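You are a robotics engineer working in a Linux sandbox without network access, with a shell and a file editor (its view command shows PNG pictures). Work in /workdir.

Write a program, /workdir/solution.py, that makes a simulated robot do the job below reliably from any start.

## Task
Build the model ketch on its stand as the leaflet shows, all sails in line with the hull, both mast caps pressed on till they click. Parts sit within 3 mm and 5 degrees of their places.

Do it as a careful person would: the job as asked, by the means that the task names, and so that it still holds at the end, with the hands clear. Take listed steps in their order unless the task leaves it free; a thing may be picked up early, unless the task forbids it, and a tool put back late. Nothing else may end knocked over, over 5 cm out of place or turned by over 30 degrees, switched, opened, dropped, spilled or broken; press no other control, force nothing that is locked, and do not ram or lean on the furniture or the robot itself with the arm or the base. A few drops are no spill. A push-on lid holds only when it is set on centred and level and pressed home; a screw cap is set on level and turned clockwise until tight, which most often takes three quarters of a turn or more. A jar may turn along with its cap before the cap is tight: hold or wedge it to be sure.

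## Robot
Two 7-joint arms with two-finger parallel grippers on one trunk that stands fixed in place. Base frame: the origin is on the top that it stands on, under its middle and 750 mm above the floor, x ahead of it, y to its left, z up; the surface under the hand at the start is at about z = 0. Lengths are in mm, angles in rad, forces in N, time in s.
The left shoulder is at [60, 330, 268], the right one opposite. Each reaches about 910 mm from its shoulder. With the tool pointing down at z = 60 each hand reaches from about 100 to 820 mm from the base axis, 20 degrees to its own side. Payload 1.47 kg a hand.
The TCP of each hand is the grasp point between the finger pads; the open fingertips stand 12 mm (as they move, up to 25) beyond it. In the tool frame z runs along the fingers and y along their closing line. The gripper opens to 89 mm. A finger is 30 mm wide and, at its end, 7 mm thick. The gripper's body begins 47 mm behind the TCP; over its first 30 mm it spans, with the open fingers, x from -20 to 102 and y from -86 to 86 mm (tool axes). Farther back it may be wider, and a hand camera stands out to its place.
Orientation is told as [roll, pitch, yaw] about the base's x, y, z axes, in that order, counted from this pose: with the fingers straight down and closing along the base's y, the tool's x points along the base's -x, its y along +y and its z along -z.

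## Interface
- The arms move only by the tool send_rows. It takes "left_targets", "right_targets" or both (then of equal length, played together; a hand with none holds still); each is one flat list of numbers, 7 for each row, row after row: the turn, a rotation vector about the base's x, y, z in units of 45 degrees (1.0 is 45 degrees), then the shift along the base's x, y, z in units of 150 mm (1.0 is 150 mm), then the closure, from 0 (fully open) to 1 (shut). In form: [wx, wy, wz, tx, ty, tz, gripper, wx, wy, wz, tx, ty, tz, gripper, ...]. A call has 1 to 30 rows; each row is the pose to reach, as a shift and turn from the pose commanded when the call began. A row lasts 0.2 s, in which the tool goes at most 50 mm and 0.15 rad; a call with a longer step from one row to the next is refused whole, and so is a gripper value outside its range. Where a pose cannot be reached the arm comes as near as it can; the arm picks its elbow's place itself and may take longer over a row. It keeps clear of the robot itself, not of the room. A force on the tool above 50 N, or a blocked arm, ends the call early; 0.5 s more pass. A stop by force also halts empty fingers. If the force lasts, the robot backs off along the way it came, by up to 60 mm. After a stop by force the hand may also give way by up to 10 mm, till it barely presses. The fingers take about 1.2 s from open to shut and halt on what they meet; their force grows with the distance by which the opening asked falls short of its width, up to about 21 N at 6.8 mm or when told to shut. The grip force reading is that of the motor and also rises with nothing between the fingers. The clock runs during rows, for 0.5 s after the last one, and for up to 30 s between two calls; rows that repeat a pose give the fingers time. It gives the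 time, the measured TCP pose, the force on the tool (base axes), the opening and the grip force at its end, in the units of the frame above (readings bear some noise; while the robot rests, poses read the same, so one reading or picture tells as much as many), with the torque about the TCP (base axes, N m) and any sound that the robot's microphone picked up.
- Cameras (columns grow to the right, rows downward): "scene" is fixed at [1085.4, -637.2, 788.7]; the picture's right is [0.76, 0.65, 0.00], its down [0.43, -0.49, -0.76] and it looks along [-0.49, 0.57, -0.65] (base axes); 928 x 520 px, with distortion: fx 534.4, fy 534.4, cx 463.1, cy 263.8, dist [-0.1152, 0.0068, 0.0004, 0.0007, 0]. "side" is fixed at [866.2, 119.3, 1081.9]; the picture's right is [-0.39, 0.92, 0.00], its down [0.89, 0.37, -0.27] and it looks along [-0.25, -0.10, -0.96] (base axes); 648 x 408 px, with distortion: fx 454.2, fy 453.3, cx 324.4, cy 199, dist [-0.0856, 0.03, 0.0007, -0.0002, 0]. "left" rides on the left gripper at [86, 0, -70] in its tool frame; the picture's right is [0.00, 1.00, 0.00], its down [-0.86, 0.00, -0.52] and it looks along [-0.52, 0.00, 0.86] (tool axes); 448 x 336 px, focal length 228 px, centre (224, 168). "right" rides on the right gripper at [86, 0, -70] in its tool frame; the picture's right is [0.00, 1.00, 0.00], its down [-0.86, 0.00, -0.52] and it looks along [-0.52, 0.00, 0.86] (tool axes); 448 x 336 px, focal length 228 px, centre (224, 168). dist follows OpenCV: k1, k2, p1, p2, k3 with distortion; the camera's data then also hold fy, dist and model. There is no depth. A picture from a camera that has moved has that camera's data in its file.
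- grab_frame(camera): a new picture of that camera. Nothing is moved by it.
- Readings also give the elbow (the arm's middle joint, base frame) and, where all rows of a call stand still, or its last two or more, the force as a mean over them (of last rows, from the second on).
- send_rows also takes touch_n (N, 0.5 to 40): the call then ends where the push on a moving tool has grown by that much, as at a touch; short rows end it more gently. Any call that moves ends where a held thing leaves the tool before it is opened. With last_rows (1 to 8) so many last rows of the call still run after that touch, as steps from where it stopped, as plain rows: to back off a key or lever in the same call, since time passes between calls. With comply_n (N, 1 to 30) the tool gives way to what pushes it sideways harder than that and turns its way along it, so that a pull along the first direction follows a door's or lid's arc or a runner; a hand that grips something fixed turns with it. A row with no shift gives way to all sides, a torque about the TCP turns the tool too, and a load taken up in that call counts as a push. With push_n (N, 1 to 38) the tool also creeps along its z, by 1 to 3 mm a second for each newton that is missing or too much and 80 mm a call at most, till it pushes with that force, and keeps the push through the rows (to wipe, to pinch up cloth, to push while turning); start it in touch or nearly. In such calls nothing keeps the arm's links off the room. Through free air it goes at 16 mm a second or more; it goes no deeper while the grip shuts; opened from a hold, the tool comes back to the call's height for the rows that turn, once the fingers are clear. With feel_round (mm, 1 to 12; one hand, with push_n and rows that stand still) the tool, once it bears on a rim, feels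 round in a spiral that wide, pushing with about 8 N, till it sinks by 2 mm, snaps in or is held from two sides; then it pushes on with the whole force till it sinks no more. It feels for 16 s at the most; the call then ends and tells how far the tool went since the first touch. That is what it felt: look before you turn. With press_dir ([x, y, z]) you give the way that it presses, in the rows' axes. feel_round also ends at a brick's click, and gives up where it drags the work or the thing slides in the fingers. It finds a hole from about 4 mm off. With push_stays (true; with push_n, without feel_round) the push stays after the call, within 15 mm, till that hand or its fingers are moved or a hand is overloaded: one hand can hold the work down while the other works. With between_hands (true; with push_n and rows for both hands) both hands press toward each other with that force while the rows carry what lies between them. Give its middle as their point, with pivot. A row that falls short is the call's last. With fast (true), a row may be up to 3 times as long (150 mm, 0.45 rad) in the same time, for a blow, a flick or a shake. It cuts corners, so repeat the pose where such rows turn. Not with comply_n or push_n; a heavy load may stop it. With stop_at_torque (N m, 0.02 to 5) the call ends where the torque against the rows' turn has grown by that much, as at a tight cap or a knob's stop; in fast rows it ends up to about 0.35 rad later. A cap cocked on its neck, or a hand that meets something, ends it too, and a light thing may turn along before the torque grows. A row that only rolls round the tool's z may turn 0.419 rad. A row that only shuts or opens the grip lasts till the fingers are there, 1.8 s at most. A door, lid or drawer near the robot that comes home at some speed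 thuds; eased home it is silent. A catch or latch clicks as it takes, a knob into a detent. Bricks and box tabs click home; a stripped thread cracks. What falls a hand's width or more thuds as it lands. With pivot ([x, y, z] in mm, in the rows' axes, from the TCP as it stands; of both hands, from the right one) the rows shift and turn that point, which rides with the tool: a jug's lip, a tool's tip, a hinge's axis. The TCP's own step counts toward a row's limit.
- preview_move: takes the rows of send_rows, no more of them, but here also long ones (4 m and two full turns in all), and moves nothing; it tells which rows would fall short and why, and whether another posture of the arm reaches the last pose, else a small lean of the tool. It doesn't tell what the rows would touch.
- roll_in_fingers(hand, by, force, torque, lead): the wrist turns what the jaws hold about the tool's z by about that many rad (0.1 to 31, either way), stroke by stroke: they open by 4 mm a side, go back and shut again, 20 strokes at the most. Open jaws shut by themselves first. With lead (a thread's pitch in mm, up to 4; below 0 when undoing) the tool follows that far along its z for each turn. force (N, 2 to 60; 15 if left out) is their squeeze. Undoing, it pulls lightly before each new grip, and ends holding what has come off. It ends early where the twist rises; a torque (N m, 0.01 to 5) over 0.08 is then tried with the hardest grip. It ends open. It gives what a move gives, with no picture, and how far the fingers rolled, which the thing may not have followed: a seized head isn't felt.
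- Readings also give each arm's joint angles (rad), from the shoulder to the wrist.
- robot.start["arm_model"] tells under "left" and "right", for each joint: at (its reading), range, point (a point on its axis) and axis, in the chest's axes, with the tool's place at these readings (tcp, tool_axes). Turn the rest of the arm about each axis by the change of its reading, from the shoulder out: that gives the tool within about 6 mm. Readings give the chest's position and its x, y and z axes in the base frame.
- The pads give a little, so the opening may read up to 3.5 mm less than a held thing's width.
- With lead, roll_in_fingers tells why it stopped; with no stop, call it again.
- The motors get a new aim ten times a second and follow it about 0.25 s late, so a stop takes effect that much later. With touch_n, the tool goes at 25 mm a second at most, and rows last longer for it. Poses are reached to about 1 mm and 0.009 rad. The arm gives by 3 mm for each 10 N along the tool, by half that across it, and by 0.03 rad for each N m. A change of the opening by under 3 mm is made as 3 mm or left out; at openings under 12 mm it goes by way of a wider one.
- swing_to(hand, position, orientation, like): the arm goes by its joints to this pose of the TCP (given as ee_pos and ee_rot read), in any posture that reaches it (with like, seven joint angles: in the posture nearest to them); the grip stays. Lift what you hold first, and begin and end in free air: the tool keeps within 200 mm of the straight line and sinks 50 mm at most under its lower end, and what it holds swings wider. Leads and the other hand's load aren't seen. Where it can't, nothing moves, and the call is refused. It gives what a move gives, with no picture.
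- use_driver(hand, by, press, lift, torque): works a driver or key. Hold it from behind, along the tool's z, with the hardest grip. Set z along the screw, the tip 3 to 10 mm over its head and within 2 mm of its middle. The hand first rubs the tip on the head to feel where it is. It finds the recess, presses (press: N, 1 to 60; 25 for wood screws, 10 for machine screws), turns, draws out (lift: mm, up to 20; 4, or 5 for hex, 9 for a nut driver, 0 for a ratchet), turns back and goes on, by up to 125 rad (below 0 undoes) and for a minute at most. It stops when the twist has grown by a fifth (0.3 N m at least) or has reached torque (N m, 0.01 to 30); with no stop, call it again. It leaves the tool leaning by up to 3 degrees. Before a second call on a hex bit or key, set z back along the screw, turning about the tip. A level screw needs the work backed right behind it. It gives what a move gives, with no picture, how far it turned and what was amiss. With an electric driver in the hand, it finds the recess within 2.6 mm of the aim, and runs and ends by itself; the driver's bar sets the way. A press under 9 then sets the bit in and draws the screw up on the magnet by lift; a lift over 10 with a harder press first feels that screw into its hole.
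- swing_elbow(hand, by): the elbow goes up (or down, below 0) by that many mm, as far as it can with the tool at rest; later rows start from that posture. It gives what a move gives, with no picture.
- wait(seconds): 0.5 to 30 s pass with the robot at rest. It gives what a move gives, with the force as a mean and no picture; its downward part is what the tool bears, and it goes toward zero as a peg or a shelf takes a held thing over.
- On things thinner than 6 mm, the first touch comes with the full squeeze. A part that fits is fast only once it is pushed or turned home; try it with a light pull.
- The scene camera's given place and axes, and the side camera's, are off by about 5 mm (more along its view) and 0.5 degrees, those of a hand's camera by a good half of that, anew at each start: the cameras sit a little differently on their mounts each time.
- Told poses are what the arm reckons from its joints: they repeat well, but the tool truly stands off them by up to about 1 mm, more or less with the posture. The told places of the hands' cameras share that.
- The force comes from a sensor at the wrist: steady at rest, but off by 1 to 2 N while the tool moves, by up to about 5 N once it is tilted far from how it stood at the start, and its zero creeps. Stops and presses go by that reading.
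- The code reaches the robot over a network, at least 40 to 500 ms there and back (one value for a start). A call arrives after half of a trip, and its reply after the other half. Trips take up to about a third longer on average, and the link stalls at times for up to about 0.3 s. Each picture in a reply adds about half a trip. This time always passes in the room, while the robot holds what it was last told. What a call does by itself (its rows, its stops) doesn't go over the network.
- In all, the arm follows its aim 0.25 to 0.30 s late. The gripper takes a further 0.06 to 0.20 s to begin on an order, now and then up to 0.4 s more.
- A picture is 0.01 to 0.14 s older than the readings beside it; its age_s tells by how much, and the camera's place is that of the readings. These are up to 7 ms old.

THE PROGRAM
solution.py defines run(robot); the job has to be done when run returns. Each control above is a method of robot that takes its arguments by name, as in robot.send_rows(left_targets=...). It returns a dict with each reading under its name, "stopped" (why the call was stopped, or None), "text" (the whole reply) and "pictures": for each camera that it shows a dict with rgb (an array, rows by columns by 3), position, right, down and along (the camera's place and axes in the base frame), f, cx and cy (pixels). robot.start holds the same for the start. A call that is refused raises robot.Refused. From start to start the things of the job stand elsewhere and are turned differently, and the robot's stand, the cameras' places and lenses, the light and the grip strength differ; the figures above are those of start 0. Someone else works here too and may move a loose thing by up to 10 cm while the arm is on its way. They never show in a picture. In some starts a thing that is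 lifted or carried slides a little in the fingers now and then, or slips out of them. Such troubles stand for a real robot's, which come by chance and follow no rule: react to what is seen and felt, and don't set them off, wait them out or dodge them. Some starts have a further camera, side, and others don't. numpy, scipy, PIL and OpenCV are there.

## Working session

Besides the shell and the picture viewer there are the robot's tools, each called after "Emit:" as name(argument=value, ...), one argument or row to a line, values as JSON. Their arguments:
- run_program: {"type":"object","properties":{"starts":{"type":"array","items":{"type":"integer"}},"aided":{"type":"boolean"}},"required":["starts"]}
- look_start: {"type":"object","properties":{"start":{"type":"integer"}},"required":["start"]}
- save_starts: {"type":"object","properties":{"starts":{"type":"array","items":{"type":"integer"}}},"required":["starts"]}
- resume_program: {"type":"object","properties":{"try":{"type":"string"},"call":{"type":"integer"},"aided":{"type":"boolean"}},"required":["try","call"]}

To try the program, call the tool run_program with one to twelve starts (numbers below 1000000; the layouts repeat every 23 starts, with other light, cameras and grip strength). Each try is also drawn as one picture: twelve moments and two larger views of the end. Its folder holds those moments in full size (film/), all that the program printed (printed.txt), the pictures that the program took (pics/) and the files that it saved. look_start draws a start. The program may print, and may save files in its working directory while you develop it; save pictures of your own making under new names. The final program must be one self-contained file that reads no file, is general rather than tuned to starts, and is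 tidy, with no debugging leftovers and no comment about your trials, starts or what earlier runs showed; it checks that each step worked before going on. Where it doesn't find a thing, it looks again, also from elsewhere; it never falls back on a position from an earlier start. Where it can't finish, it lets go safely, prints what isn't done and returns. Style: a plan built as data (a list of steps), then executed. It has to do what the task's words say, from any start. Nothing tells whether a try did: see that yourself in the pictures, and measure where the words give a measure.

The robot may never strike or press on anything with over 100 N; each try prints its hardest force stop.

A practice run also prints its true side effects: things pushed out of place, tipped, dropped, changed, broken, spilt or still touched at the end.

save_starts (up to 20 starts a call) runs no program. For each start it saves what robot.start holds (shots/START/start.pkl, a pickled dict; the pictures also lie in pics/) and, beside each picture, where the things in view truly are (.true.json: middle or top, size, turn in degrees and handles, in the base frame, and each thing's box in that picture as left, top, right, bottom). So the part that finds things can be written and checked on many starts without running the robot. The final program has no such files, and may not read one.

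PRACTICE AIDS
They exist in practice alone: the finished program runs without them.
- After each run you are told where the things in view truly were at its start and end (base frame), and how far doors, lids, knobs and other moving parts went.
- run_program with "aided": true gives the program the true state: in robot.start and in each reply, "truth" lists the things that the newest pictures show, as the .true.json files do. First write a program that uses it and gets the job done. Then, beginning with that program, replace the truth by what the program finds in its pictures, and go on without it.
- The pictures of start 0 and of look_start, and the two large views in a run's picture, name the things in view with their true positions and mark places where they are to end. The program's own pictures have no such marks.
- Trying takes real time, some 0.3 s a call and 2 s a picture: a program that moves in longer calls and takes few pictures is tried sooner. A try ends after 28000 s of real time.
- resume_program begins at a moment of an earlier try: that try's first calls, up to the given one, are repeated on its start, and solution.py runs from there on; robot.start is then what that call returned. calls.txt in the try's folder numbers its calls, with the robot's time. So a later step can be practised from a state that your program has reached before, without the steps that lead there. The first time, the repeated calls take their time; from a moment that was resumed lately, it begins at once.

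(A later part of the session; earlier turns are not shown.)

```bash
cd /workdir/dev; cat p3_view.py p4_fit.py p5_arm.py
```

```text
# ---------------------------------------------------------------- pictures and fitting

def camera_pose(picture):
    pose = np.eye(4)
    axes = np.array([picture[k] for k in ("right", "down", "along")], float).T
    pose[:3, :3] = Rotation.from_matrix(axes).as_matrix()
    pose[:3, 3] = picture["position"]
    return pose


@dataclass(eq=False)
class Body:
    """A pose that can be fitted: a part, or a camera's mount. It is told in its carrier's frame."""
    pose: np.ndarray
    shape: Shape = None
    name: str = ""
    carrier: str = None


def obscured(eye, points, blockers, place=lambda body: body.pose):
    """Which points lie behind one of the blocking bodies."""
    hidden = np.zeros(len(points), bool)
    rays = unit(points - eye)
    for other in blockers:
        pose = place(other)
        to_middle = apply(pose, other.shape.middle) - eye
        near = ~hidden & (to_middle @ to_middle - (rays @ to_middle) ** 2 < (other.shape.radius + 3) ** 2)
        if near.any():
            back = inv(pose)
            hidden[near] = other.shape.hides(apply(back, eye), apply(back, points[near]), -1.0 if other.name == "finger" else 0.3)
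    return hidden


class View:
    """A picture with its camera: a mount on a tool that stood at a known pose."""

    def __init__(self, picture, mount, tool=np.eye(4), side=None, opening=None):
        self.mount, self.tool, self.side, self.opening = mount, tool, side, opening
        self.focal = np.array([picture["f"], picture.get("fy", picture["f"])], float)
        self.centre = np.array([picture["cx"], picture["cy"]], float) - 0.5
        rgb = np.ascontiguousarray(picture["rgb"])
        if picture.get("dist") is not None:
            matrix = np.array([[self.focal[0], 0, self.centre[0]], [0, self.focal[1], self.centre[1]], [0, 0, 1]])
            rgb = cv2.undistort(rgb, matrix, np.asarray(picture["dist"], float))
        self.rgb = rgb
        self.size = np.array(rgb.shape[1::-1])
        smooth = cv2.GaussianBlur(rgb.astype(np.float32), (0, 0), 0.7)
        self.image = smooth @ np.float32([[0.17, 0.8, 0], [0.17, -0.8, 0.8], [0.17, 0, -0.8]])
        self.grains = {}

    @property
    def pose(self):
        return self.tool @ self.mount.pose

    def place(self, body):
        """A body's pose in the camera's frame."""
        return inv(self.mount.pose if body.carrier == self.side and self.side else self.pose) @ body.pose

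    def pixels(self, points):
        """Pixels of points given in the camera's frame."""
        return points[..., :2] / np.maximum(points[..., 2:], 1e-3) * self.focal + self.centre

    def project(self, points):
        return self.pixels(apply(inv(self.pose), points))

    def inside(self, pixels, border=3):
        return ((pixels > border) & (pixels < self.size - 1 - border)).all(-1)

    def rays(self, pixels):
        flat = (np.asarray(pixels, float) - self.centre) / self.focal
        return unit(np.concatenate([flat, np.ones_like(flat[..., :1])], -1) @ self.pose[:3, :3].T)

    def on_level(self, pixels, z):
        rays, eye = self.rays(pixels), self.pose[:3, 3]
        return eye + rays * (z - eye[2]) / np.minimum(rays[..., 2:], -1e-3)

    def sample(self, pixels, image=None):
        """The image's values at pixels given as a 2-D array of (u, v)."""
        pixels = pixels.astype(np.float32)
        return cv2.remap(self.image if image is None else image, pixels[..., 0], pixels[..., 1],
                         cv2.INTER_LINEAR, borderMode=cv2.BORDER_REPLICATE)

    def edges(self, body, blockers=()):
        """A body's visible edge samples: index, pixel, normal in the picture and length in pixels."""
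        pose = self.place(body)
        index = body.shape.outline(inv(pose)[:3, 3])
        points = apply(pose, body.shape.points[index])
        keep = (points[:, 2] > 20) & self.inside(self.pixels(points))
        index, points = index[keep], points[keep]
        keep = ~obscured(np.zeros(3), points, [b for b in blockers if b is not body], self.place)
        index, points = index[keep], points[keep]
        pixels = self.pixels(points)
        along = self.pixels(points + body.shape.tangents[index] @ pose[:3, :3].T * 0.1) - pixels
        lengths = np.linalg.norm(along, axis=1) * 10 * body.shape.lengths[index]
        return index, pixels, unit(along)[:, ::-1] * (1, -1), lengths

    def contrast(self, pixels, normals, offsets):
        """The strength of the colour step across edges, at offsets (pixels) along their normals."""
        lines = pixels[:, None] + normals[:, None] * np.asarray(offsets)[None, :, None]
        across, along = 0.5 * normals[:, None], normals[:, None, ::-1] * (1, -1)
        step = sum(self.sample(lines + across + k * along) - self.sample(lines - across + k * along) for k in (-1, 0, 1))
        return np.linalg.norm(step, axis=2) / 3

    def match(self, pixels, normals, reach):
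        """For each edge sample, the offset of the likeliest edge in the picture and the trust in it."""
        offsets = np.arange(-reach - 1, reach + 1.01, 0.5)
        strength = self.contrast(pixels, normals, offsets)
        before, here, after = strength[:, :-2], strength[:, 1:-1], strength[:, 2:]
        worth = (here >= before) * (here > after) * here / (here + 8) * np.exp(-0.5 * (offsets[1:-1] / reach) ** 2)
        rows, best = np.arange(len(pixels)), worth.argmax(1)
        a, b, c = before[rows, best], here[rows, best], after[rows, best]
        offset = offsets[best + 1] + 0.25 * np.clip((a - c) / np.minimum(a - 2 * b + c, -1e-6), -1, 1)
        return offset, (worth[rows, best] > 0) * b ** 2 / (b ** 2 + 16)

    def grain(self, blur):
        """The direction of the edges at each pixel, as the cosine and sine of twice its angle; 0 where there are none."""
        if blur not in self.grains:
            du, dv = (cv2.Sobel(self.image, cv2.CV_32F, k, 1 - k, scale=1 / 8) for k in (1, 0))
            uu, vv, uv = (du * du).sum(2), (dv * dv).sum(2), (du * dv).sum(2)
            grain = np.dstack([uu - vv, 2 * uv]) / (cv2.dilate(uu + vv, np.ones((3, 3))) + 1.5)[..., None]
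            self.grains[blur] = cv2.GaussianBlur(grain, (0, 0), blur) * max(1, 0.8 * blur) if blur else grain
        return self.grains[blur]

    def support(self, body, shifts, blockers, blur):
        """The length (pixels) of a body's outline that lies on edges, for each shift of it, and its whole length."""
        index, _, normals, lengths = self.edges(body, [*blockers, *fingers_of(self)] if body.name != "finger" else [])
        if not len(index):
            return np.zeros(len(shifts)), 0.0
        whole, skip = lengths.sum(), 1 + len(index) // 250 if len(shifts) > 1 else 1
        index, normals, lengths = index[::skip], normals[::skip], lengths[::skip]
        place = self.place(body)
        moves = shifts @ (place[:3, :3] @ body.pose[:3, :3].T).T
        pixels = self.pixels(np.float32(apply(place, body.shape.points[index])) + np.float32(moves)[:, None])
        wanted = np.c_[normals[:, 0] ** 2 - normals[:, 1] ** 2, 2 * normals.prod(1)] * lengths[:, None]
        return self.sample(pixels, self.grain(blur)).reshape(len(shifts), -1) @ wanted.ravel() * whole / lengths.sum(), whole


def fingers_of(view):
    """The two fingers of the hand that carries a view's camera."""
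    if view.side is None:
        return []
    return [Body(pose, FINGER, "finger", view.side) for pose in finger_poses(view.opening)]


STILL = np.zeros((1, 3))
first = operator.itemgetter(0)


def grid(reach, step):
    """Shifts that fill a box."""
    axes = [np.arange(-int(r / step), int(r / step) + 1) * step for r in reach]
    return np.stack(np.meshgrid(*axes), -1).reshape(-1, 3)


def agreement(terms, blockers=(), shifts=STILL, blur=0):
    """The share of the bodies' outlines that lies on edges in their views, for each shift of the bodies."""
    found = [view.support(body, shifts, blockers, blur) for view, body in terms]
    return sum(f[0] for f in found) / (sum(f[1] for f in found) + 25)


def fit(terms, free, blockers=(), reaches=(6, 4, 3, 2, 2)):
    """Moves the free bodies till their edges lie on those in the pictures.

    terms: pairs of view and body. free: for each body, how far it may be off in shift (mm) and
    turn (degrees), in its carrier's axes. Gives the spread that is left for each body.
    """
    bodies = list(free)
    before = [b.pose.copy() for b in bodies]
    pivots = [apply(b.pose, b.shape.middle if b.shape else np.zeros(3)) for b in bodies]
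    spread = np.concatenate([free[b] for b in bodies]).astype(float).clip(1e-3)
    change = np.zeros(len(spread))

    def set_pose(k, d):
        bodies[k].pose = about(pivots[k], twist(d)) @ before[k]

    for reach in reaches:
        found = []
        for view, body in terms:
            hiding = [] if body.name == "finger" else [*blockers, *fingers_of(view)]
            index, pixels, normals, lengths = view.edges(body, hiding)
            if len(index):
                offset, trust = view.match(pixels, normals, reach)
                found.append((view, body, body.shape.points[index], pixels + normals * offset[:, None], normals,
                              trust * np.minimum(lengths, 4)))

        def miss(view, body, points, targets, normals, _):
            return ((view.pixels(apply(view.place(body), points)) - targets) * normals).sum(1)

        for _ in range(2):
            hessian, slope = np.diag(spread ** -2), change / spread ** 2
            for term in found:
                misses = miss(*term)
                jacobian = np.zeros((len(misses), len(change)))
                for k, body in enumerate(bodies):
                    if body is term[1] or body is term[0].mount:
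                        for j in range(6):
                            set_pose(k, change[6 * k:6 * k + 6] + 0.01 * np.eye(6)[j])
                            jacobian[:, 6 * k + j] = (miss(*term) - misses) / 0.01
                        set_pose(k, change[6 * k:6 * k + 6])
                weights = 0.5 * term[5] / (1 + (misses / (0.33 * reach)) ** 2) ** 2
                hessian += jacobian.T @ (jacobian * weights[:, None])
                slope = slope + jacobian.T @ (weights * misses)
            change -= np.linalg.solve(hessian, slope)
            for k in range(len(bodies)):
                set_pose(k, change[6 * k:6 * k + 6])
    left = np.sqrt(np.diag(np.linalg.inv(hessian)))
    return {body: left[6 * k:6 * k + 6] for k, body in enumerate(bodies)}


def sweep(body, views, blockers, poses, reach, coarseness=1.0):
    """Tries a body at each of the poses, shifted within a box. Gives the best agreement and pose for each, best first."""
    body.pose = poses[0]
    pixel = min(np.linalg.norm(apply(view.place(body), body.shape.middle)) / view.focal[0] for view in views)
    shifts = grid(reach, 1.5 * pixel * coarseness)
    shun = 0.02 * ((shifts / np.maximum(reach, 1e-3)) ** 2).sum(1)
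    tried = []
    for body.pose in poses:
        scores = agreement([(view, body) for view in views], blockers, shifts, coarseness) - shun
        tried.append((scores.max(), shift(*shifts[scores.argmax()]) @ body.pose))
    return sorted(tried, key=first, reverse=True)


def seek(body, views, blockers, poses, reach, spread, keep=3, coarseness=1.0):
    """Leaves a body where it fits best, near one of the poses. Gives its agreement."""
    terms, fitted = [(view, body) for view in views], []
    for _, body.pose in sweep(body, views, blockers, poses, reach, coarseness)[:keep]:
        fit(terms, {body: spread}, blockers, (4, 3, 2, 2))
        fitted.append((agreement(terms, blockers)[0], body.pose))
    score, body.pose = max(fitted, key=first)
    return score


def track(body, views, blockers, spread, reach, turns=((0, 0, 0),)):
    """Fits a body where it is believed to be, unless it fits much better a little way off. Gives its agreement."""
    terms, believed = [(view, body) for view in views], body.pose
    fit(terms, {body: spread}, blockers, (4, 3, 2, 2))
    score, near = agreement(terms, blockers)[0], body.pose
    middle = apply(believed, body.shape.middle)
    poses = [about(middle, turn(np.radians(degrees))) @ believed for degrees in turns]
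    other = seek(body, views, blockers, poses, reach, np.maximum(spread, np.r_[np.abs(reach) / 4, np.ptp(turns, axis=0) / 8]), 2)
    if other > score + 0.05:
        return other
    body.pose = near
    return score


# ---------------------------------------------------------------- the arms

UPPER_ARM, FOREARM, FOREARM_KINK, WRIST_OFFSET, HAND_LENGTH = 297.7, 351.3, np.radians(12.75), 76.0, 246.8
FULL_OPENING = 88.8


def dot(u, v):
    return (u * v).sum(-1, keepdims=True)


class Posture:
    """How an arm with its elbow up stands at tool poses (one, or an array of them)."""

    def __init__(self, shoulder, poses):
        axis = poses[..., :3, 2]
        self.shoulder = shoulder
        self.hub = poses[..., :3, 3] - HAND_LENGTH * axis
        forearm = unit(self.hub - shoulder) * (1, 1, 0)
        for _ in range(6):
            out = unit(forearm - axis * dot(forearm, axis))
            self.wrist = self.hub - WRIST_OFFSET * out
            ahead = unit(self.wrist - shoulder)
            span = dot(self.wrist - shoulder, ahead)
            up = unit(EZ - ahead * ahead[..., 2:])
            along = (UPPER_ARM ** 2 - FOREARM ** 2 + span ** 2) / (2 * span)
            self.elbow = shoulder + ahead * along + up * np.sqrt((UPPER_ARM ** 2 - along ** 2).clip(0))
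            chord = unit(self.wrist - self.elbow)
            forearm = chord * np.cos(FOREARM_KINK) + unit(chord * dot(up, chord) - up) * np.sin(FOREARM_KINK)
        self.span = span[..., 0]
        self.bend = np.degrees(np.arccos(dot(forearm, axis).clip(-1, 1)))[..., 0]
        x = poses[..., :3, 0]
        self.wind = np.degrees(np.arctan2(dot(np.cross(out, x), axis), dot(out, x)))[..., 0]
        self.roll = np.degrees(np.arccos(dot(unit(np.cross(forearm, axis)), np.cross(up, ahead)).clip(-1, 1)))[..., 0]

    def possible(self, slack=0):
        return ((self.span < 636 + slack) & (self.span > 230 - slack) & (self.bend > 18 - slack) & (self.bend < 160 + slack)
                & (self.roll < 95 + slack))

    @property
    def strain(self):
        """A cost that grows toward the arm's limits, and is infinite beyond them."""
        cost = ((self.span - 590).clip(0) / 25) ** 2 + ((np.abs(self.wind) - 125).clip(0) / 20) ** 2
        cost += ((40 - self.bend).clip(0) / 15) ** 2 + (self.roll / 60) ** 2
        return np.where(self.possible() & (np.abs(self.wind) < 162), cost, np.inf)


def closure_for(opening):
    return float(np.clip(1 - opening / FULL_OPENING, 0, 1))


class Arm:
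    """One arm with its gripper and its camera."""

    def __init__(self, robot, side):
        self.robot, self.side = robot, side
        joint = robot.start["arm_model"][side]["point"][0]
        self.shoulder = np.asarray(robot.start["chest position"]) + joint
        self.read(robot.start)
        self.closure = closure_for(self.opening)
        self.told_mount = inv(self.pose) @ camera_pose(robot.start["pictures"][side])
        self.mount = Body(self.told_mount.copy())
        self.held = None

    def read(self, reply):
        def reading(name):
            return np.asarray(reply[f"{self.side}_{name}"], float)

        self.pose = shift(*reading("ee_pos"))
        self.pose[:3, :3] = Rotation.from_euler("xyz", reading("ee_rot")).as_matrix()
        self.pose = self.pose @ TOOL_DOWN
        self.opening, self.force = float(reading("opening")), reading("ft_force")
        self.joints = reading("joint angles")
        self.wind = np.degrees(self.joints[6]) * (1 if self.side == "right" else -1)
        self.elbow, self.reply = reading("elbow"), reply

    def send(self, poses, **options):
        """Plays up to 30 poses as rows. Tells why they were stopped, if they were."""
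        rows = [[*rotvec(pose @ inv(self.pose)) * 4 / np.pi, *(pose - self.pose)[:3, 3] / 150, self.closure]
                for pose in poses]
        self.read(self.robot.send_rows(**{f"{self.side}_targets": np.ravel(rows).tolist()}, **options))
        return self.reply["stopped"]

    def play(self, poses, **options):
        for start in range(0, len(poses), 30):
            stopped = self.send(poses[start:start + 30], **options)
            if stopped:
                return stopped
        return None

    def follow(self, waypoints, step=40.0, **options):
        """Goes through poses on straight lines."""
        poses, last = [], self.pose
        for pose in waypoints:
            distance, degrees = gap(last, pose)
            count = int(max(distance / step, degrees / 7.5)) + 1
            poses += [between(last, pose, (k + 1) / count) for k in range(count)]
            last = pose
        return self.play(poses, **options)

    def travel(self, poses):
        """Plays a long way in pieces, and keeps the elbow up between them, since it tends to drift."""
        for start in range(0, len(poses), 8):
            sag = Posture(self.shoulder, self.pose).elbow[2] - self.elbow[2]
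            if sag > 6:
                self.read(self.robot.swing_elbow(hand=self.side, by=sag + 20))
            stopped = self.follow(poses[start:start + 8])
            if stopped:
                return stopped
        return None

    def grip(self, opening):
        self.closure = closure_for(opening)
        self.send([self.pose])

    def view(self, picture):
        return View(picture, self.mount, camera_pose(picture) @ inv(self.told_mount), self.side, self.opening)

    def look(self):
        return self.view(self.robot.grab_frame(camera=self.side)["pictures"][self.side])
```

```bash
cd /workdir/dev; cat p6_plan.py p7_find.py
```

```text
# ---------------------------------------------------------------- planning

class Setback(Exception):
    """Something did not go as planned; it may be worth another try."""


def ground(tray, points):
    """The height of the board or the table under points."""
    on_board = (np.abs(apply(inv(tray), points) - BOARD.middle)[..., :2] < BOARD.size[:2] / 2).all(-1)
    return tray[2, 3] - BOARD_HEIGHT * ~on_board


@cache
def hand_corners(opening):
    return np.concatenate([PALM.corners] + [apply(pose, FINGER_BULK.corners) for pose in finger_poses(opening)])


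class Room:
    """What stands in the way: the skins of bodies, the board, the table and the wall beside it."""

    def __init__(self, tray, bodies):
        self.tray = tray
        rim = apply(tray, np.concatenate([np.linspace(a, b, 280) for a, b in zip(BOARD.corners[4:], BOARD.corners[[5, 6, 7, 4]])]))
        points = np.concatenate([rim] + [apply(body.pose, body.shape.skin[0]) for body in bodies])
        self.points = points[np.argsort(points[:, 2])]
        self.tall = self.points[self.points[:, 2] > 60][::6]

    def near(self, corners):
        low, high = corners.min(0) - FAR, corners.max(0) + FAR
        points = self.points[np.searchsorted(self.points[:, 2], low[2]):]
        points = points[(points[:, 0] > low[0]) & (points[:, 0] < high[0])]
        return points[(points[:, 1] > low[1]) & (points[:, 1] < high[1]) & (points[:, 2] < high[2])]

    def bounds(self, corners):
        return min((corners[:, 2] - ground(self.tray, corners)).min(), WALL - (corners[:, 1] - self.tray[1, 3]).max())

    def clearance(self, pose, shape):
        corners = apply(pose, shape.corners)
        return min(self.bounds(corners), shape.distance(apply(inv(pose), self.near(corners))))

    def hand_clearance(self, tool, opening):
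        corners = apply(tool, hand_corners(opening))
        return min(self.bounds(corners), hand_distance(apply(inv(tool), self.near(corners)), opening))

    def arm_clearance(self, shoulder, tools):
        posture = Posture(shoulder, tools)
        least = FAR
        joints = (np.broadcast_to(shoulder, posture.hub.shape), posture.elbow, posture.wrist, posture.hub)
        for starts, ends, radius in zip(joints, joints[1:], (60, 52, 42)):
            for a, b in zip(starts, ends):
                points = self.tall[np.searchsorted(self.tall[:, 2], min(a[2], b[2]) - radius - FAR):] - a
                if len(points):
                    along = (points @ (b - a) / ((b - a) @ (b - a))).clip(0, 1)
                    least = min(least, np.linalg.norm(points - along[:, None] * (b - a), axis=1).min() - radius)
        return least


def hand_distance(points, opening):
    """How near points, given in the tool's frame, come to the hand. The palm is given a wider berth."""
    folded = points[np.abs(points[:, 0]) < 18 + FAR]
    folded[:, 1] = np.abs(folded[:, 1])
    least = FINGER_BULK.distance(folded - (0, opening / 2, finger_tip(opening)))
    return least if least < 0 else min(least, PALM.distance(points) - 2)


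def leg(shoulder, start, end, wind):
    """Poses on a straight line, with the last joint turning evenly so that it never passes its stop."""
    winds = Posture(shoulder, np.array([start, end])).wind
    winds[0] += 360 * np.round((wind - winds[0]) / 360)
    lean = align(start[:3, 2], end[:3, 2])
    count = int(max(gap(start, end)[0] / 18, abs(winds[1] - winds[0]) / 3.5, gap(start, end)[1] / 3.5)) + 1
    shares = np.arange(1, count + 1) / count
    poses = np.array([turn(rotvec(lean) * s) @ start for s in shares])
    poses[:, :3, 3] = start[:3, 3] + (end[:3, 3] - start[:3, 3]) * shares[:, None]
    rolls = winds[0] + (winds[1] - winds[0]) * shares - Posture(shoulder, poses).wind
    return [pose @ turn(EZ, roll) for pose, roll in zip(poses, rolls)], winds[1]


def route(arm, goal, room, opening):
    """A free way for the hand and what it holds, as a list of legs; None if there is none."""
    def clearance(pose):
        load = room.clearance(pose @ arm.held.pose, arm.held.shape) if arm.held else FAR
        return min(load, room.hand_clearance(pose, opening))

    def raised(pose, height):
        pose = shift(z=max(0, height - pose[2, 3])) @ pose
        inward = unit((arm.shoulder - pose[:3, 3]) * (1, 1, 0))
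        for _ in range(15):
            if Posture(arm.shoulder, pose).span < 632:
                break
            pose = shift(*10 * inward) @ pose
        return pose

    def detours():
        yield []
        for height in range(int(min(arm.pose[2, 3], goal[2, 3])) + 40, 520, 40):
            yield [raised(arm.pose, height), raised(goal, height)]
        dice = np.random.default_rng(0)
        for _ in range(150):
            height, aside = dice.uniform(200, 480), dice.normal(0, 60, (2, 3)) * (1, 1, 0)
            yield [raised(shift(*move) @ pose, height) for move, pose in zip(aside, (arm.pose, goal))]

    ends = [(pose, clearance(pose)) for pose in (arm.pose, goal)]
    links = min(5, room.arm_clearance(arm.shoulder, np.array([arm.pose, goal]))) - 1
    for vias in detours():
        legs, last, wind = [], arm.pose, arm.wind
        for stop in [*vias, goal]:
            if max(gap(last, stop)) > 0.01 or stop is goal:
                poses, wind = leg(arm.shoulder, last, stop, wind)
                legs.append(poses)
                last = stop
        poses = np.concatenate(legs)
        if not Posture(arm.shoulder, poses[2:]).possible(8).all() or room.arm_clearance(arm.shoulder, poses[::2]) < links:
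            continue
        if all(clearance(pose) >= min(15, *(c - 1 + 0.2 * max(0, gap(pose, end)[0] - 50) for end, c in ends)) for pose in poses):
            return legs
    return None


def stack(function, values):
    return np.array([function(value) for value in values])


@cache
def grasps_of(kind):
    """Every way to hold a part: the tool's pose in the part's frame, the pinch and a cost."""
    found = []
    for pinch in kind.pinches:
        frame = shift(*pinch.point) @ align(EY, pinch.across) @ TOOL_DOWN
        for flip, lean, skew in itertools.product((0, 180), np.arange(-150, 151, 7.5), kind.skews):
            turned = frame @ turn(EZ, flip) @ turn(EY, lean) @ turn(EX, skew)
            for depth, offset in itertools.product((16, 12, 9, 7, 5.5, 4, 3), (0, -5, 5, -10, 10)):
                bite = depth - pinch.width / 2 * abs(np.sin(np.radians(skew)))
                if bite >= 3:
                    cost = pinch.cost + abs(skew) / 3 + (offset / 8) ** 2 + (max(0, 13 - bite) / 5) ** 2
                    found.append((turned @ shift(offset, 0, depth - finger_tip(pinch.width)), pinch, cost))
    poses, pinches, costs = zip(*found)
    return np.array(poses), pinches, np.array(costs)


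@dataclass
class Transfer:
    """How one arm takes a part from where it is to where it is to go."""
    arm: Arm
    pinch: Pinch
    grasp: np.ndarray  # the tool in the part's frame
    first: np.ndarray  # the like pose of the part that is taken as its own, from its present one
    last: np.ndarray  # the like pose that it is brought to, from the goal
    opening: float
    cost: float


class Station:
    """One end of a transfer: the costs of holding a part at a pose with each grasp and each like turn."""

    def __init__(self, arm, room, kind, pose, travel, grasps, widths, spares):
        self.arm, self.room, self.kind, self.pose, self.travel = arm, room, kind, pose, travel
        self.grasps, self.widths, self.spares = grasps, widths, spares
        self.turns = stack(lambda k: turn(EZ, 360 * k / kind.symmetry), range(kind.symmetry))
        self.costs = np.full((len(grasps), len(self.turns)), np.inf)
        self.openings = {}
        tips = np.stack([np.c_[np.full(len(widths), x), y * widths / 2, finger_tip(widths)] for x in (-15.5, 15.5) for y in (-1, 1)], 1)
        for k, like in enumerate(self.turns):
            tools = pose @ like @ grasps
            tilt = np.degrees(np.arccos(-tools[:, 2, 2].clip(-1, 1)))
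            good = np.flatnonzero(tilt < 70)
            corners = tips[good] @ tools[good, :3, :3].transpose(0, 2, 1) + tools[good, None, :3, 3]
            height = (corners[..., 2] - ground(room.tray, corners)).min(1)
            good = good[height >= 0.8]
            drawn = tools[good]
            drawn[:, :3, 3] += travel
            strain = np.maximum(Posture(arm.shoulder, tools[good]).strain, Posture(arm.shoulder, drawn).strain)
            self.costs[good, k] = strain + (tilt[good] / 35) ** 2

    def examine(self, g, k):
        """Adds to a cost what it lacks for want of room. Tells whether that was still to do."""
        if (g, k) in self.openings:
            return False
        tool, width = self.pose @ self.turns[k] @ self.grasps[g], self.widths[g]
        backs = [tool @ shift(z=-back) for back in (0, 15, 35, BACK_OFF)]
        draws = [shift(*self.travel * s) @ tool for s in np.linspace(0, 1, int(np.linalg.norm(self.travel) / 20) + 2)[1:]]
        extra, self.openings[g, k] = np.inf, None
        for spare, cost in self.spares:
            opening, least = min(FULL_OPENING, max(14, width + spare)), FAR
            for pose, jaws in [(p, opening) for p in backs] + [(p, width) for p in draws]:
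                least = min(least, self.room.hand_clearance(pose, jaws))
                if least < 0.8:
                    break
            if least >= 0.8 and cost + (max(0, 4 - least) / 2.2) ** 2 < extra:
                extra, self.openings[g, k] = cost + (max(0, 4 - least) / 2.2) ** 2, opening
        if extra < np.inf:
            poses = np.array(backs + draws)
            links = self.room.arm_clearance(self.arm.shoulder, poses)
            extra += ((FAR - links) / 15) ** 2 if links > 0 and Posture(self.arm.shoulder, poses).possible().all() else np.inf
        self.costs[g, k] += extra
        return True


BACK_OFF = 60.0
WALL = 740.0
TAKING, LEAVING = ((18, 0), (9, 1)), ((9, 0),)


def drawing(kind, pose, distance):
    """The shift that takes a part at a pose out of its seat."""
    return -pose[:3, :3] @ kind.way * distance


def plan_transfer(arm, room, kind, pose, lift, goal, entry, limit):
    """The cheapest way for an arm to bring a part from a pose to a goal; None if there is none below the limit."""
    grasps, pinches, costs = grasps_of(kind)
    widths, costs, checked = np.array([pinch.width for pinch in pinches]), costs.copy(), set()
    take = Station(arm, room, kind, pose, EZ * lift, grasps, widths, TAKING)
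    leave = Station(arm, room, kind, goal, entry, grasps, widths, LEAVING)
    totals = costs + take.costs.min(1) + leave.costs.min(1)
    while True:
        g = totals.argmin()
        i, j = take.costs[g].argmin(), leave.costs[g].argmin()
        if totals[g] >= limit:
            return None
        if g not in checked:
            checked.add(g)
            own = apply(inv(grasps[g]), kind.shape.skin[0])
            if hand_distance(own, widths[g] + 6) < 1:
                costs[g] = np.inf
        elif not (take.examine(g, i) or leave.examine(g, j)):
            return Transfer(arm, pinches[g], grasps[g], take.turns[i], leave.turns[j], take.openings[g, i], totals[g])
        totals[g] = costs[g] + take.costs[g].min() + leave.costs[g].min()


def viewpoints(arm, target, distance, earlier):
    """Tool poses that aim the camera at a point, with their costs; directions taken earlier are shunned."""
    choices = list(itertools.product(range(0, 360, 30), (-15, 0, 15, 30, 45), (1, 1.3, 1.7, 2.2)))
    poses = stack(lambda c: turn(EZ, c[0]) @ turn(EY, c[1]) @ TOOL_DOWN, choices)
    cameras, scales = poses @ arm.mount.pose, np.array(choices)[:, 2]
    poses[:, :3, 3] = target - cameras[:, :3, 2] * distance * scales[:, None] - cameras[:, :3, 3]
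    posture = Posture(arm.shoulder, poses)
    costs = posture.strain + 4 * (scales - 1) + np.abs(posture.wind - arm.wind) / 150 + 3 * (1 + cameras[:, 2, 2])
    costs += np.linalg.norm(poses[:, :3, 3] - arm.pose[:3, 3], axis=1) / 300
    for eye in earlier:
        costs += 6 * (1 - np.degrees(np.arccos((cameras[:, :3, 2] @ unit(target - eye)).clip(-1, 1))) / 45).clip(0)
    return poses, costs


# ---------------------------------------------------------------- finding things

def find_tray(view):
    tray = Body(None, TRAY)
    seeds = [shift(x, y, BOARD_HEIGHT) @ turn(EZ, a)
             for x in range(400, 701, 100) for y in range(-250, 251, 100) for a in range(70, 111, 2)]
    best = [pose for _, pose in sweep(tray, [view], (), seeds, (50, 50, 0), 1.7)[:4]]
    score = seek(tray, [view], (), best, (8, 8, 0), (5, 5, 0.5, 0.2, 0.2, 1), 4)
    note(f"tray {score:.2f} {tray.pose[:3, 3].round(1)}")
    return tray.pose


def find_leaflet(views, tray):
    leaflet = Body(None, LEAFLET)
    seeds = [tray @ shift(x, y, -BOARD_HEIGHT) @ turn(EZ, a)
             for x in (-100, 0, 100) for y in (150, 250) for a in range(-114, -65, 2)]
    best = [pose for _, pose in sweep(leaflet, views, (), seeds, (50, 50, 0), 1.4)[:4]]
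    score = seek(leaflet, views, (), best, (8, 8, 0), (5, 5, 0.5, 0.2, 0.2, 1), 4)
    note(f"leaflet {score:.2f} {leaflet.pose[:3, 3].round(1)}")
    return leaflet.pose
```

```bash
cd /workdir/dev; cat p8_job.py d1.py
```

```text
# ---------------------------------------------------------------- the job

@dataclass
class Step:
    """A part, what it goes onto, and where on that."""
    part: str
    kind: str
    parent: str
    seat: tuple


PLAN = [
    Step("red hull", "red hull", "stand", (0, 0, 30)),
    Step("blue hull", "blue hull", "red hull", (0, 0, 47)),
    Step("rudder", "rudder", "blue hull", (-143, 0, -2)),
    Step("bowsprit", "bowsprit", "blue hull", (120, 0, 4.2)),
    Step("cask", "cask", "blue hull", (-29, 0, 0)),
    Step("hatch", "hatch", "blue hull", (76, 0, 0)),
    Step("dinghy", "dinghy", "blue hull", (13, 0, 0)),
    Step("cabin", "cabin", "blue hull", (-62, 0, 0)),
    Step("lifebuoy", "lifebuoy", "cabin", (0, 0, 19.4)),
    Step("short mast", "short mast", "blue hull", (-95, 0, 0)),
    Step("long mast", "long mast", "blue hull", (50, 0, 0)),
    Step("small sail", "small sail", "short mast", (0, 0, 24)),
    Step("large sail", "large sail", "long mast", (0, 0, 24)),
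    Step("topsail", "topsail", "long mast", (0, 0, 118)),
    Step("foresail", "foresail", "blue hull", (103, 0, 0)),
    Step("main cap", "cap", "long mast", (0, 0, 184)),
    Step("mizzen cap", "cap", "short mast", (0, 0, 108)),
]

RESTING = (3, 3, 0.7, 1, 1, 3)  # how far a part that stands somewhere may be off, in mm and degrees
HELD = (0.8, 0.3, 0.6, 0.8, 1.0, 0.8)
HOME_HEIGHT = 340.0
SURVEY = ((-330, 40), (-350, -150), (-120, -170), (-100, 20), (130, 20), (130, -170), (370, -150), (350, 40))
SEEN = 0.3  # the agreement from which a part counts as seen


@dataclass(eq=False)
class Part(Body):
    kind: Kind = None
    parent: Body = None
    seat: np.ndarray = None
    built: bool = False


def middle_of(body):
    return apply(body.pose, body.shape.middle)


class Job:
    def __init__(self, robot):
        self.robot = robot
        self.arms = [Arm(robot, side) for side in ("left", "right")]
        self.views = [arm.view(robot.start["pictures"][arm.side]) for arm in self.arms]
        self.stand, self.board, self.holders, self.leaflet = (
            Body(None, shape, name) for shape, name in
            ((STAND, "stand"), (BOARD, "board"), (HOLDERS, "holders"), (LEAFLET, "leaflet")))
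        self.parts = {}
        for step in PLAN:
            kind = KINDS[step.kind]
            self.parts[step.part] = Part(None, kind.shape, step.part, kind=kind, seat=shift(*step.seat),
                                         parent=self.parts.get(step.parent, self.stand))

    # ---- what is where

    def bodies(self, *but):
        """All that stands in a known place."""
        known = [self.stand, self.holders, self.leaflet, *self.parts.values()]
        return [b for b in known if b.pose is not None and b.carrier is None and b not in but]

    def room(self, arm, *but):
        return Room(self.board.pose, self.bodies(*but) + [Body(self.home(other), PALM) for other in self.arms if other is not arm])

    def goal(self, part):
        """Where a part belongs. On a mast it follows the mast's lean, but stays in line with the hull."""
        pose = part.parent.pose
        if part.parent is not self.stand and part.parent.kind.symmetry == ROUND:
            keel = part.parent.parent.pose
            pose = shift(*pose[:3, 3] - keel[:3, 3]) @ about(keel[:3, 3], align(keel[:3, 2], pose[:3, 2])) @ keel
        return pose @ part.seat

    def error(self, part):
        """How far a part is from its place, in mm and degrees."""
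        goal, count = self.goal(part), part.kind.symmetry
        distance = np.linalg.norm(middle_of(part) - apply(goal, part.shape.middle))
        if count == ROUND:
            return distance, angle(part.pose[:3, 2], goal[:3, 2])
        return distance, min(gap(part.pose, goal @ turn(EZ, 360 * k / count))[1] for k in range(count))

    # ---- moving and looking

    @staticmethod
    def home(arm):
        side = np.sign(arm.shoulder[1])
        return shift(390, 420 * side, HOME_HEIGHT) @ turn(EZ, 90 * side) @ TOOL_DOWN

    def move(self, arm, goal, opening=None):
        """Brings a hand to a pose by a free way, once the other one is out of the way."""
        for other in self.arms:
            if other is not arm and gap(other.pose, self.home(other))[0] > 20:
                self.travel(other, self.home(other))
        self.travel(arm, goal, opening)

    def travel(self, arm, goal, opening=None):
        room = self.room(arm)
        wide = arm.opening if opening is None else max(opening, arm.opening)
        legs = route(arm, goal, room, wide)
        if legs is None:
            raise Setback("no free way")
        for k, poses in enumerate(legs):
            if opening is not None and k == len(legs) // 2:
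                arm.closure = closure_for(opening)
            stopped = arm.travel(poses[1:-1:2] + poses[-1:])
            if stopped:
                raise Setback(f"stopped on the way: {stopped}")
        if gap(arm.pose, goal)[0] > 3 and (arm.follow([goal]) or gap(arm.pose, goal)[0] > 3):
            raise Setback("the arm falls short")

    def look(self, arm):
        self.views.append(arm.look())
        return self.views[-1]

    def look_at(self, body, distance, earlier=(), arms=None, opening=80):
        """Takes a picture of a body from a free place with a clear view, away from the earlier views."""
        target, blockers, found = middle_of(body), self.bodies(body), []
        sample = body.shape.skin[0][::max(1, len(body.shape.skin[0]) // 40)]
        for arm in arms or self.arms:
            poses, costs = viewpoints(arm, target, distance, [view.pose[:3, 3] for view in earlier])
            costs += any(gap(other.pose, self.home(other))[0] > 20 for other in self.arms if other is not arm)
            costs += np.linalg.norm(target - arm.shoulder) / 100
            room, best = self.room(arm), np.inf
            for k in np.argsort(costs):
                if costs[k] >= best:
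                    break
                if room.hand_clearance(poses[k], FULL_OPENING) >= 12 and room.arm_clearance(arm.shoulder, poses[k:k + 1]) > 10:
                    eye = (poses[k] @ arm.mount.pose)[:3, 3]
                    cost = costs[k] + 8 * obscured(eye, apply(body.pose, sample), blockers).mean()
                    found.append((cost, arm, poses[k]))
                    best = min(best, cost)
        if not found:
            raise Setback(f"no view of the {body.name}")
        _, arm, pose = min(found, key=first)
        self.move(arm, pose, opening)
        return self.look(arm)

    def inspect(self, body, count=2, arms=None):
        views = []
        for _ in range(count):
            views.append(self.look_at(body, 135 + 0.8 * body.shape.radius, views, arms))
        return views

    def overview(self, camera="scene"):
        picture = self.robot.grab_frame(camera=camera)["pictures"][camera]
        return View(picture, Body(camera_pose(picture)))

    # ---- getting ready

    def get_ready(self):
        for arm in self.arms:
            arm.follow([shift(z=max(0, HOME_HEIGHT - arm.pose[2, 3])) @ arm.pose])
            arm.travel(leg(arm.shoulder, arm.pose, self.home(arm), arm.wind)[0][::-2][::-1])
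        overview = self.overview()
        self.set_tray(find_tray(overview))
        self.leaflet.pose = find_leaflet([overview], self.board.pose)
        self.survey()
        for arm in self.arms:
            self.fit_fingers(arm)
        tray = Body(self.board.pose, TRAY)
        track(tray, self.views, (), (5, 5, 1, 0.1, 0.1, 1), (25, 25, 0), [(0, 0, a) for a in (-1, 0, 1)])
        self.set_tray(tray.pose)
        self.calibrate()
        fit([(overview, tray)], {overview.mount: (8, 8, 8, 0.7, 0.7, 0.7)}, (), (10, 8, 6, 4, 3, 2))
        self.leaflet.pose = find_leaflet([overview], self.board.pose)
        self.find_parts()

    def set_tray(self, pose):
        """Takes the tray to lie flat on the table at a pose, with the parts that come in holders in them."""
        pose = shift(*pose[:2, 3], BOARD_HEIGHT) @ turn(EZ, heading(pose))
        self.stand.pose = self.board.pose = self.holders.pose = pose
        for part in self.parts.values():
            if part.kind.holder is not None:
                part.pose = pose @ part.kind.holder

    def survey(self):
        """Looks down on the tray and round it. The fingers stand differently each time, for the cameras' calibration."""
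        views = []
        for (x, y), opening in zip(SURVEY, itertools.cycle((30, 55, FULL_OPENING, 70))):
            spot = Body(self.board.pose @ shift(x, y), CAP, "tray")
            views.append(self.look_at(spot, 330, opening=opening))
        return views

    def fit_fingers(self, arm):
        """Corrects the camera's place on the hand by where it sees the fingers."""
        terms = [(view, finger) for view in self.views if view.side == arm.side for finger in fingers_of(view)]
        for reach, step, blur in ((8, 1.0, 1.5), (1.6, 0.4, 0)):
            shifts = grid([reach] * 3, step)
            arm.mount.pose = shift(*-shifts[agreement(terms, (), shifts, blur).argmax()]) @ arm.mount.pose
        fit(terms, {arm.mount: (2, 2, 2, 0.3, 0.3, 0.3)}, reaches=(3, 2, 2))

    def calibrate(self):
        """Fits both cameras' mounts and the tray together, from views all round the stand."""
        for arm in self.arms:
            self.inspect(self.stand, 3, [arm])
        terms = [(view, finger) for view in self.views for finger in fingers_of(view)] + [(view, self.stand) for view in self.views]
        free = {self.stand: (2, 2, 0.2, 0.05, 0.05, 0.5), **{arm.mount: (1, 1, 1, 0.35, 0.35, 0.35) for arm in self.arms}}
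        fit(terms, free, self.bodies(), (5, 4, 3, 2, 2))
        self.set_tray(self.stand.pose)

    # ---- one part

    def locate(self, part):
        """Looks closely at a part and fits it; searches for it if it is not where it was."""
        views = self.inspect(part)
        score = track(part, views, self.bodies(part), RESTING, (6, 6, 0), [(0, 0, a) for a in range(-32, 33, 4)])
        note(f"  located {part.name} {score:.2f}", part)
        if score < SEEN:
            self.search(part, views)
        return views

    def choose(self, part):
        kind, goal, best = part.kind, self.goal(part), None
        for arm in sorted(self.arms, key=lambda arm: np.linalg.norm(arm.shoulder - part.pose[:3, 3])):
            best = plan_transfer(arm, self.room(arm, part), kind, part.pose, kind.draw + 20, goal,
                                 drawing(kind, goal, kind.entry + 12), best.cost if best else 25) or best
        if best is None:
            raise Setback("no grasp serves")
        return best

    def take(self, part, transfer, views):
        arm, pinch = transfer.arm, transfer.pinch
        part.pose = part.pose @ transfer.first
        self.move(arm, part.pose @ transfer.grasp @ shift(z=-BACK_OFF), transfer.opening)
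        if abs(arm.opening - transfer.opening) > 2:
            arm.grip(transfer.opening)
        hover = self.look(arm)
        blockers = self.bodies(part)
        track(part, [hover], blockers, (1, 1, 0.5, 0.5, 0.5, 0.7), (3, 3, 0))
        score = agreement([(hover, part)], blockers)[0]
        note(f"  hover {score:.2f}", part)
        if score < SEEN:
            raise Setback("it is no longer there")
        tool = part.pose @ transfer.grasp
        arm.follow([tool @ shift(z=-finger_tip(pinch.width) - 20)])
        if arm.follow([tool], touch_n=5) and gap(arm.pose, tool)[0] > 2:
            arm.follow([tool @ shift(z=-BACK_OFF)])
            raise Setback("the fingers met something")
        around = self.look(arm)
        fit([(hover, part), (around, part)], {part: (1, 1, 1, 0.5, 0.5, 0.7)}, blockers, (3, 2, 2))
        note("  around", part)
        arm.grip(0)
        note(f"  gripped {arm.opening} force {arm.force}")
        if abs(arm.opening - pinch.width) > 2.5 + 0.05 * pinch.width:
            arm.grip(transfer.opening)
            arm.follow([tool @ shift(z=-BACK_OFF)])
            raise Setback("the grip missed")
        held = inv(arm.pose) @ part.pose
        point, across = apply(held, pinch.point), held[:3, :3] @ pinch.across
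        if len(part.kind.skews) == 1:
            held = about(point, align(across, EY * np.sign(across[1]))) @ held
        part.pose, part.carrier, arm.held = shift(y=-point[1]) @ held, arm.side, part
        arm.follow([shift(z=part.kind.draw + 20) @ arm.pose], step=12)
        self.check_hold(arm, [self.look(arm)])

    def check_hold(self, arm, views):
        part = arm.held
        before = part.pose
        score = track(part, views, (), HELD, (8, 0, 8), [(0, a, 0) for a in (-8, 0, 8)])
        d = part.pose @ inv(before)
        note(f"  held {score:.2f} opening {arm.opening} moved {(middle_of(part) - apply(before, part.shape.middle)).round(1)} {np.degrees(rotvec(d)).round(1)} force {arm.force}")

    def fit_seat(self, part, views):
        parent = part.parent
        before = parent.pose
        spread = (1, 1, 0.7, 0.3, 0.3, 0.3)
        fit([(view, parent) for view in views], {parent: spread}, [*self.bodies(parent), part], (4, 3, 2, 2))
        note(f"  seat {agreement([(views[-1], parent)], [*self.bodies(parent), part])[0]:.2f} moved {(middle_of(parent) - apply(before, parent.shape.middle)).round(1)} {np.degrees(rotvec(parent.pose @ inv(before))).round(1)}")

    def put(self, arm, like):
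        part, kind = arm.held, arm.held.kind

        def tool(back, aside=(0, 0, 0)):
            goal = self.goal(part) @ like
            return shift(*drawing(kind, goal, back) + aside) @ goal @ inv(part.pose)

        def short():
            way = drawing(kind, self.goal(part), 1)
            return (arm.pose - tool(0))[:3, 3] @ way

        self.move(arm, tool(kind.entry + 12))
        views = [self.look(arm)]
        self.check_hold(arm, views)
        self.fit_seat(part, views)
        arm.follow([tool(kind.entry + 3)])
        arm.follow([tool(kind.entry + 3)])
        free = arm.force
        for attempt in range(6):
            stopped = arm.follow([tool(-1.5)], touch_n=5)
            push = arm.force - free
            note(f"  in: short {short():.1f} push {push.round(1)} torque {arm.reply[arm.side + '_torque']} off {(arm.pose - tool(short()))[:3, 3].round(1)} {bool(stopped)} {arm.reply.get('sound', '')}")
            if short() < 1.2:
                break
        views = [self.look(arm)]
        self.check_hold(arm, views)
        self.fit_seat(part, views)
        arm.grip(max(14, arm.opening + 9))
        part.pose, part.carrier, arm.held = arm.pose @ part.pose, None, None
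        arm.follow([arm.pose @ shift(z=-BACK_OFF)], step=15)

    def verify(self, part):
        views = self.inspect(part)
        fit([(view, part.parent) for view in views], {part.parent: (1, 1, 1, 0.5, 0.5, 0.5)}, self.bodies(), (4, 3, 2, 2))
        score = track(part, views, self.bodies(part), (1.5, 1.5, 1.5, 2, 2, 2), (4, 4, 4))
        d = inv(self.goal(part)) @ part.pose
        note(f"  placed {score:.2f} error {np.round(self.error(part), 1)} rel {d[:3, 3].round(1)}", part)

    def build(self, step):
        part = self.parts[step.part]
        views = self.locate(part)
        transfer = self.choose(part)
        tool = part.pose @ transfer.first @ transfer.grasp
        note(f"  plan {transfer.arm.side} cost {transfer.cost:.1f} tilt {angle(tool[:3, 2], -EZ):.0f} grasp {transfer.grasp[:3, 3].round(1)} z {transfer.grasp[:3, 2].round(2)} x {transfer.grasp[:3, 0].round(2)} open {transfer.opening}")
        self.take(part, transfer, views)
        self.put(transfer.arm, transfer.last)
        self.verify(part)
        part.built = True


# ======== development harness
import pickle, time, os, traceback
DEV=dict(truth={},meta=[],t0=time.time(),job=None,calls=0)
TN={"red hull":"red lower hull","blue hull":"blue upper hull","cask":"water cask","hatch":"fore hatch","cabin":"deck cabin","main cap":"mast cap","mizzen cap":"mast cap"}
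def note(text,part=None):
    extra=''
    if part is not None and part.pose is not None and part.carrier is None:
        extra=' at %s hd %.1f tilt %.1f'%(middle_of(part).round(1),heading(part.pose),angle(part.pose[:3,2],EZ))
        t=DEV['truth'].get(TN.get(part.name,part.name))
        if t: extra+=' TRUE %s %s %s'%(t['centre'],t['yaw'],t['tilt'])
    print('[%d c%d v%d]'%(time.time()-DEV['t0'],DEV['calls'],len(DEV['meta'])),text+extra,flush=True)
class Spy:
    def __init__(s,robot): s.r=robot;s.start=robot.start;s.Refused=robot.Refused;s.see(robot.start)
    def see(s,r):
        for t in r.get('truth',[]) or []:
            if 'centre' in t: DEV['truth'][t['name']]=t
    def __getattr__(s,n):
        f=getattr(s.r,n)
        def call(**k):
            r=f(**k);DEV['calls']+=1;s.see(r)
            DEV.setdefault('log',[]).append((n,{a:b for a,b in k.items() if 'targets' not in a},{a:b for a,b in r.items() if a not in ('pictures','truth')}))
            if n=='swing_elbow': print('   elbow',k['hand'],int(k['by']),np.round(r[k['hand']+'_joint angles'],2))
            for key in r:
                if 'sound' in key or 'heard' in key: print('   SOUND',key,r[key])
            return r
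        return call
def state(job):
    return dict(arms=[(a.mount.pose.copy(),a.told_mount,a.shoulder,a.closure) for a in job.arms],
        bodies={b.name:(None if b.pose is None else b.pose.copy(),b.carrier,getattr(b,'built',False)) for b in [job.stand,job.board,job.holders,job.leaflet,*job.parts.values()]})
_look=Arm.look
def look(self):
    picture=self.robot.grab_frame(camera=self.side)["pictures"][self.side]
    DEV['meta'].append(dict(side=self.side,open=self.opening,cam={k:(cv2.imencode('.png',v)[1] if k=='rgb' else v) for k,v in picture.items()},state=state(DEV['job']),truth=dict(DEV['truth'])))
    return self.view(picture)
Arm.look=look
def truth_pose(part):
    t=DEV['truth'][TN.get(part.name,part.name)]
    R=turn(EZ,t['yaw'])
    if part.kind is KINDS['cap']: R=R@LYING
    return shift(*t['centre'])@R@shift(*-part.shape.middle)
def dev_tray(self):
    m=DEV['truth']['long mast']['centre']
    self.stand.pose=self.board.pose=self.holders.pose=shift(round((m[0]+25)/50)*50-50,round((m[1]-395)/50)*50-15,11)@turn(EZ,90)
    self.leaflet.pose=shift(self.stand.pose[0,3]-160,self.stand.pose[1,3],0)
def dev_parts(self):
    for p in self.parts.values():
        if p.kind.holder is not None and p.name!='bowsprit': p.pose=self.stand.pose@p.kind.holder
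        elif p.name=='bowsprit':
            t=DEV['truth']['bowsprit'];p.pose=shift(*t['centre'])@turn(EZ,t['yaw']+180)@shift(*-p.shape.middle)
        elif p.name!='mizzen cap' and TN.get(p.name,p.name) in DEV['truth']: p.pose=truth_pose(p)
def dev_search(self,part,views):
    note('  SEARCH by truth'); part.pose=truth_pose(part)
    track(part,self.inspect(part),self.bodies(part),RESTING,(6,6,0))
def shoot(job,target,az,el,dist,arms=None):
    d=-np.array([np.cos(np.radians(az))*np.cos(np.radians(el)),np.sin(np.radians(az))*np.cos(np.radians(el)),np.sin(np.radians(el))]);found=[]
    for arm in arms or job.arms:
        room=job.room(arm)
        for roll in range(0,360,15):
            cam=shift(*(np.asarray(target)-d*dist))@align(EZ,d)@turn(EZ,roll+1e-6);tool=cam@inv(arm.mount.pose)
            c=float(Posture(arm.shoulder,tool).strain)
            if c<12 and room.hand_clearance(tool,88.8)>=8 and room.arm_clearance(arm.shoulder,tool[None])>10:
                found.append((c+3*(gap(arm.pose,job.home(arm))[0]<20)+gap(arm.pose,tool)[1]/90+(angle(tool[:3,2],-EZ)/40)**2,arm,tool))
    if not found: print('no shot',az,el,dist);return
    _,arm,tool=min(found,key=first)
    try: job.move(arm,tool,88.8);job.look(arm)
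    except Setback as e: print('shot failed',az,el,e)
_send=Arm.send
def send(self,poses,**o):
    before=self.pose;r=_send(self,poses,**o);DEV.setdefault('sends',[]).append((self.side,before,poses[-1],self.pose,len(poses),o,r));return r
Arm.send=send
EXTRA=None
def run(robot):
    robot=Spy(robot);states={}
    try:
        if RESUME:
            S=pickle.load(open('/workdir/runs/%s/states.pkl'%RESUME[0],'rb'))[RESUME[1]]
            st=pickle.load(open('/workdir/shots/0/start.pkl','rb'))
            robot.start={**st,**robot.start,'pictures':st['pictures']}
        job=DEV['job']=Job(robot)
        if RESUME:
            job.views=[]
            for a,s in zip(job.arms,S['arms']): a.mount.pose,a.told_mount,a.shoulder,a.closure=s
            for a in job.arms: a.read(robot.wait(seconds=.5))
            for b in [job.stand,job.board,job.holders,job.leaflet,*job.parts.values()]: b.pose,b.carrier,b.built=S['bodies'][b.name]
            DEV['calls']=S['calls']+2
        else: job.get_ready()
        note('ready %s %s'%(job.stand.pose[:3,3].round(1),[(a.mount.pose-a.told_mount)[:3,3].round(1) for a in job.arms]))
        if EXTRA: EXTRA(job)
        for step in PLAN:
            if job.parts[step.part].built: continue
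            if step.part==STOP: break
            job.arms[0].read(robot.wait(seconds=.5))
            states[step.part]=dict(state(job),calls=DEV['calls']);pickle.dump(states,open('states.pkl','wb'))
            note('== '+step.part)
            job.build(step)
    except Exception: print(traceback.format_exc()[-700:])
    pickle.dump(DEV['meta'],open('meta.pkl','wb'));pickle.dump(DEV['log'],open('calls.pkl','wb'));pickle.dump(DEV.get('sends'),open('sends.pkl','wb'))
Job.find_parts=dev_parts;Job.search=dev_search
```

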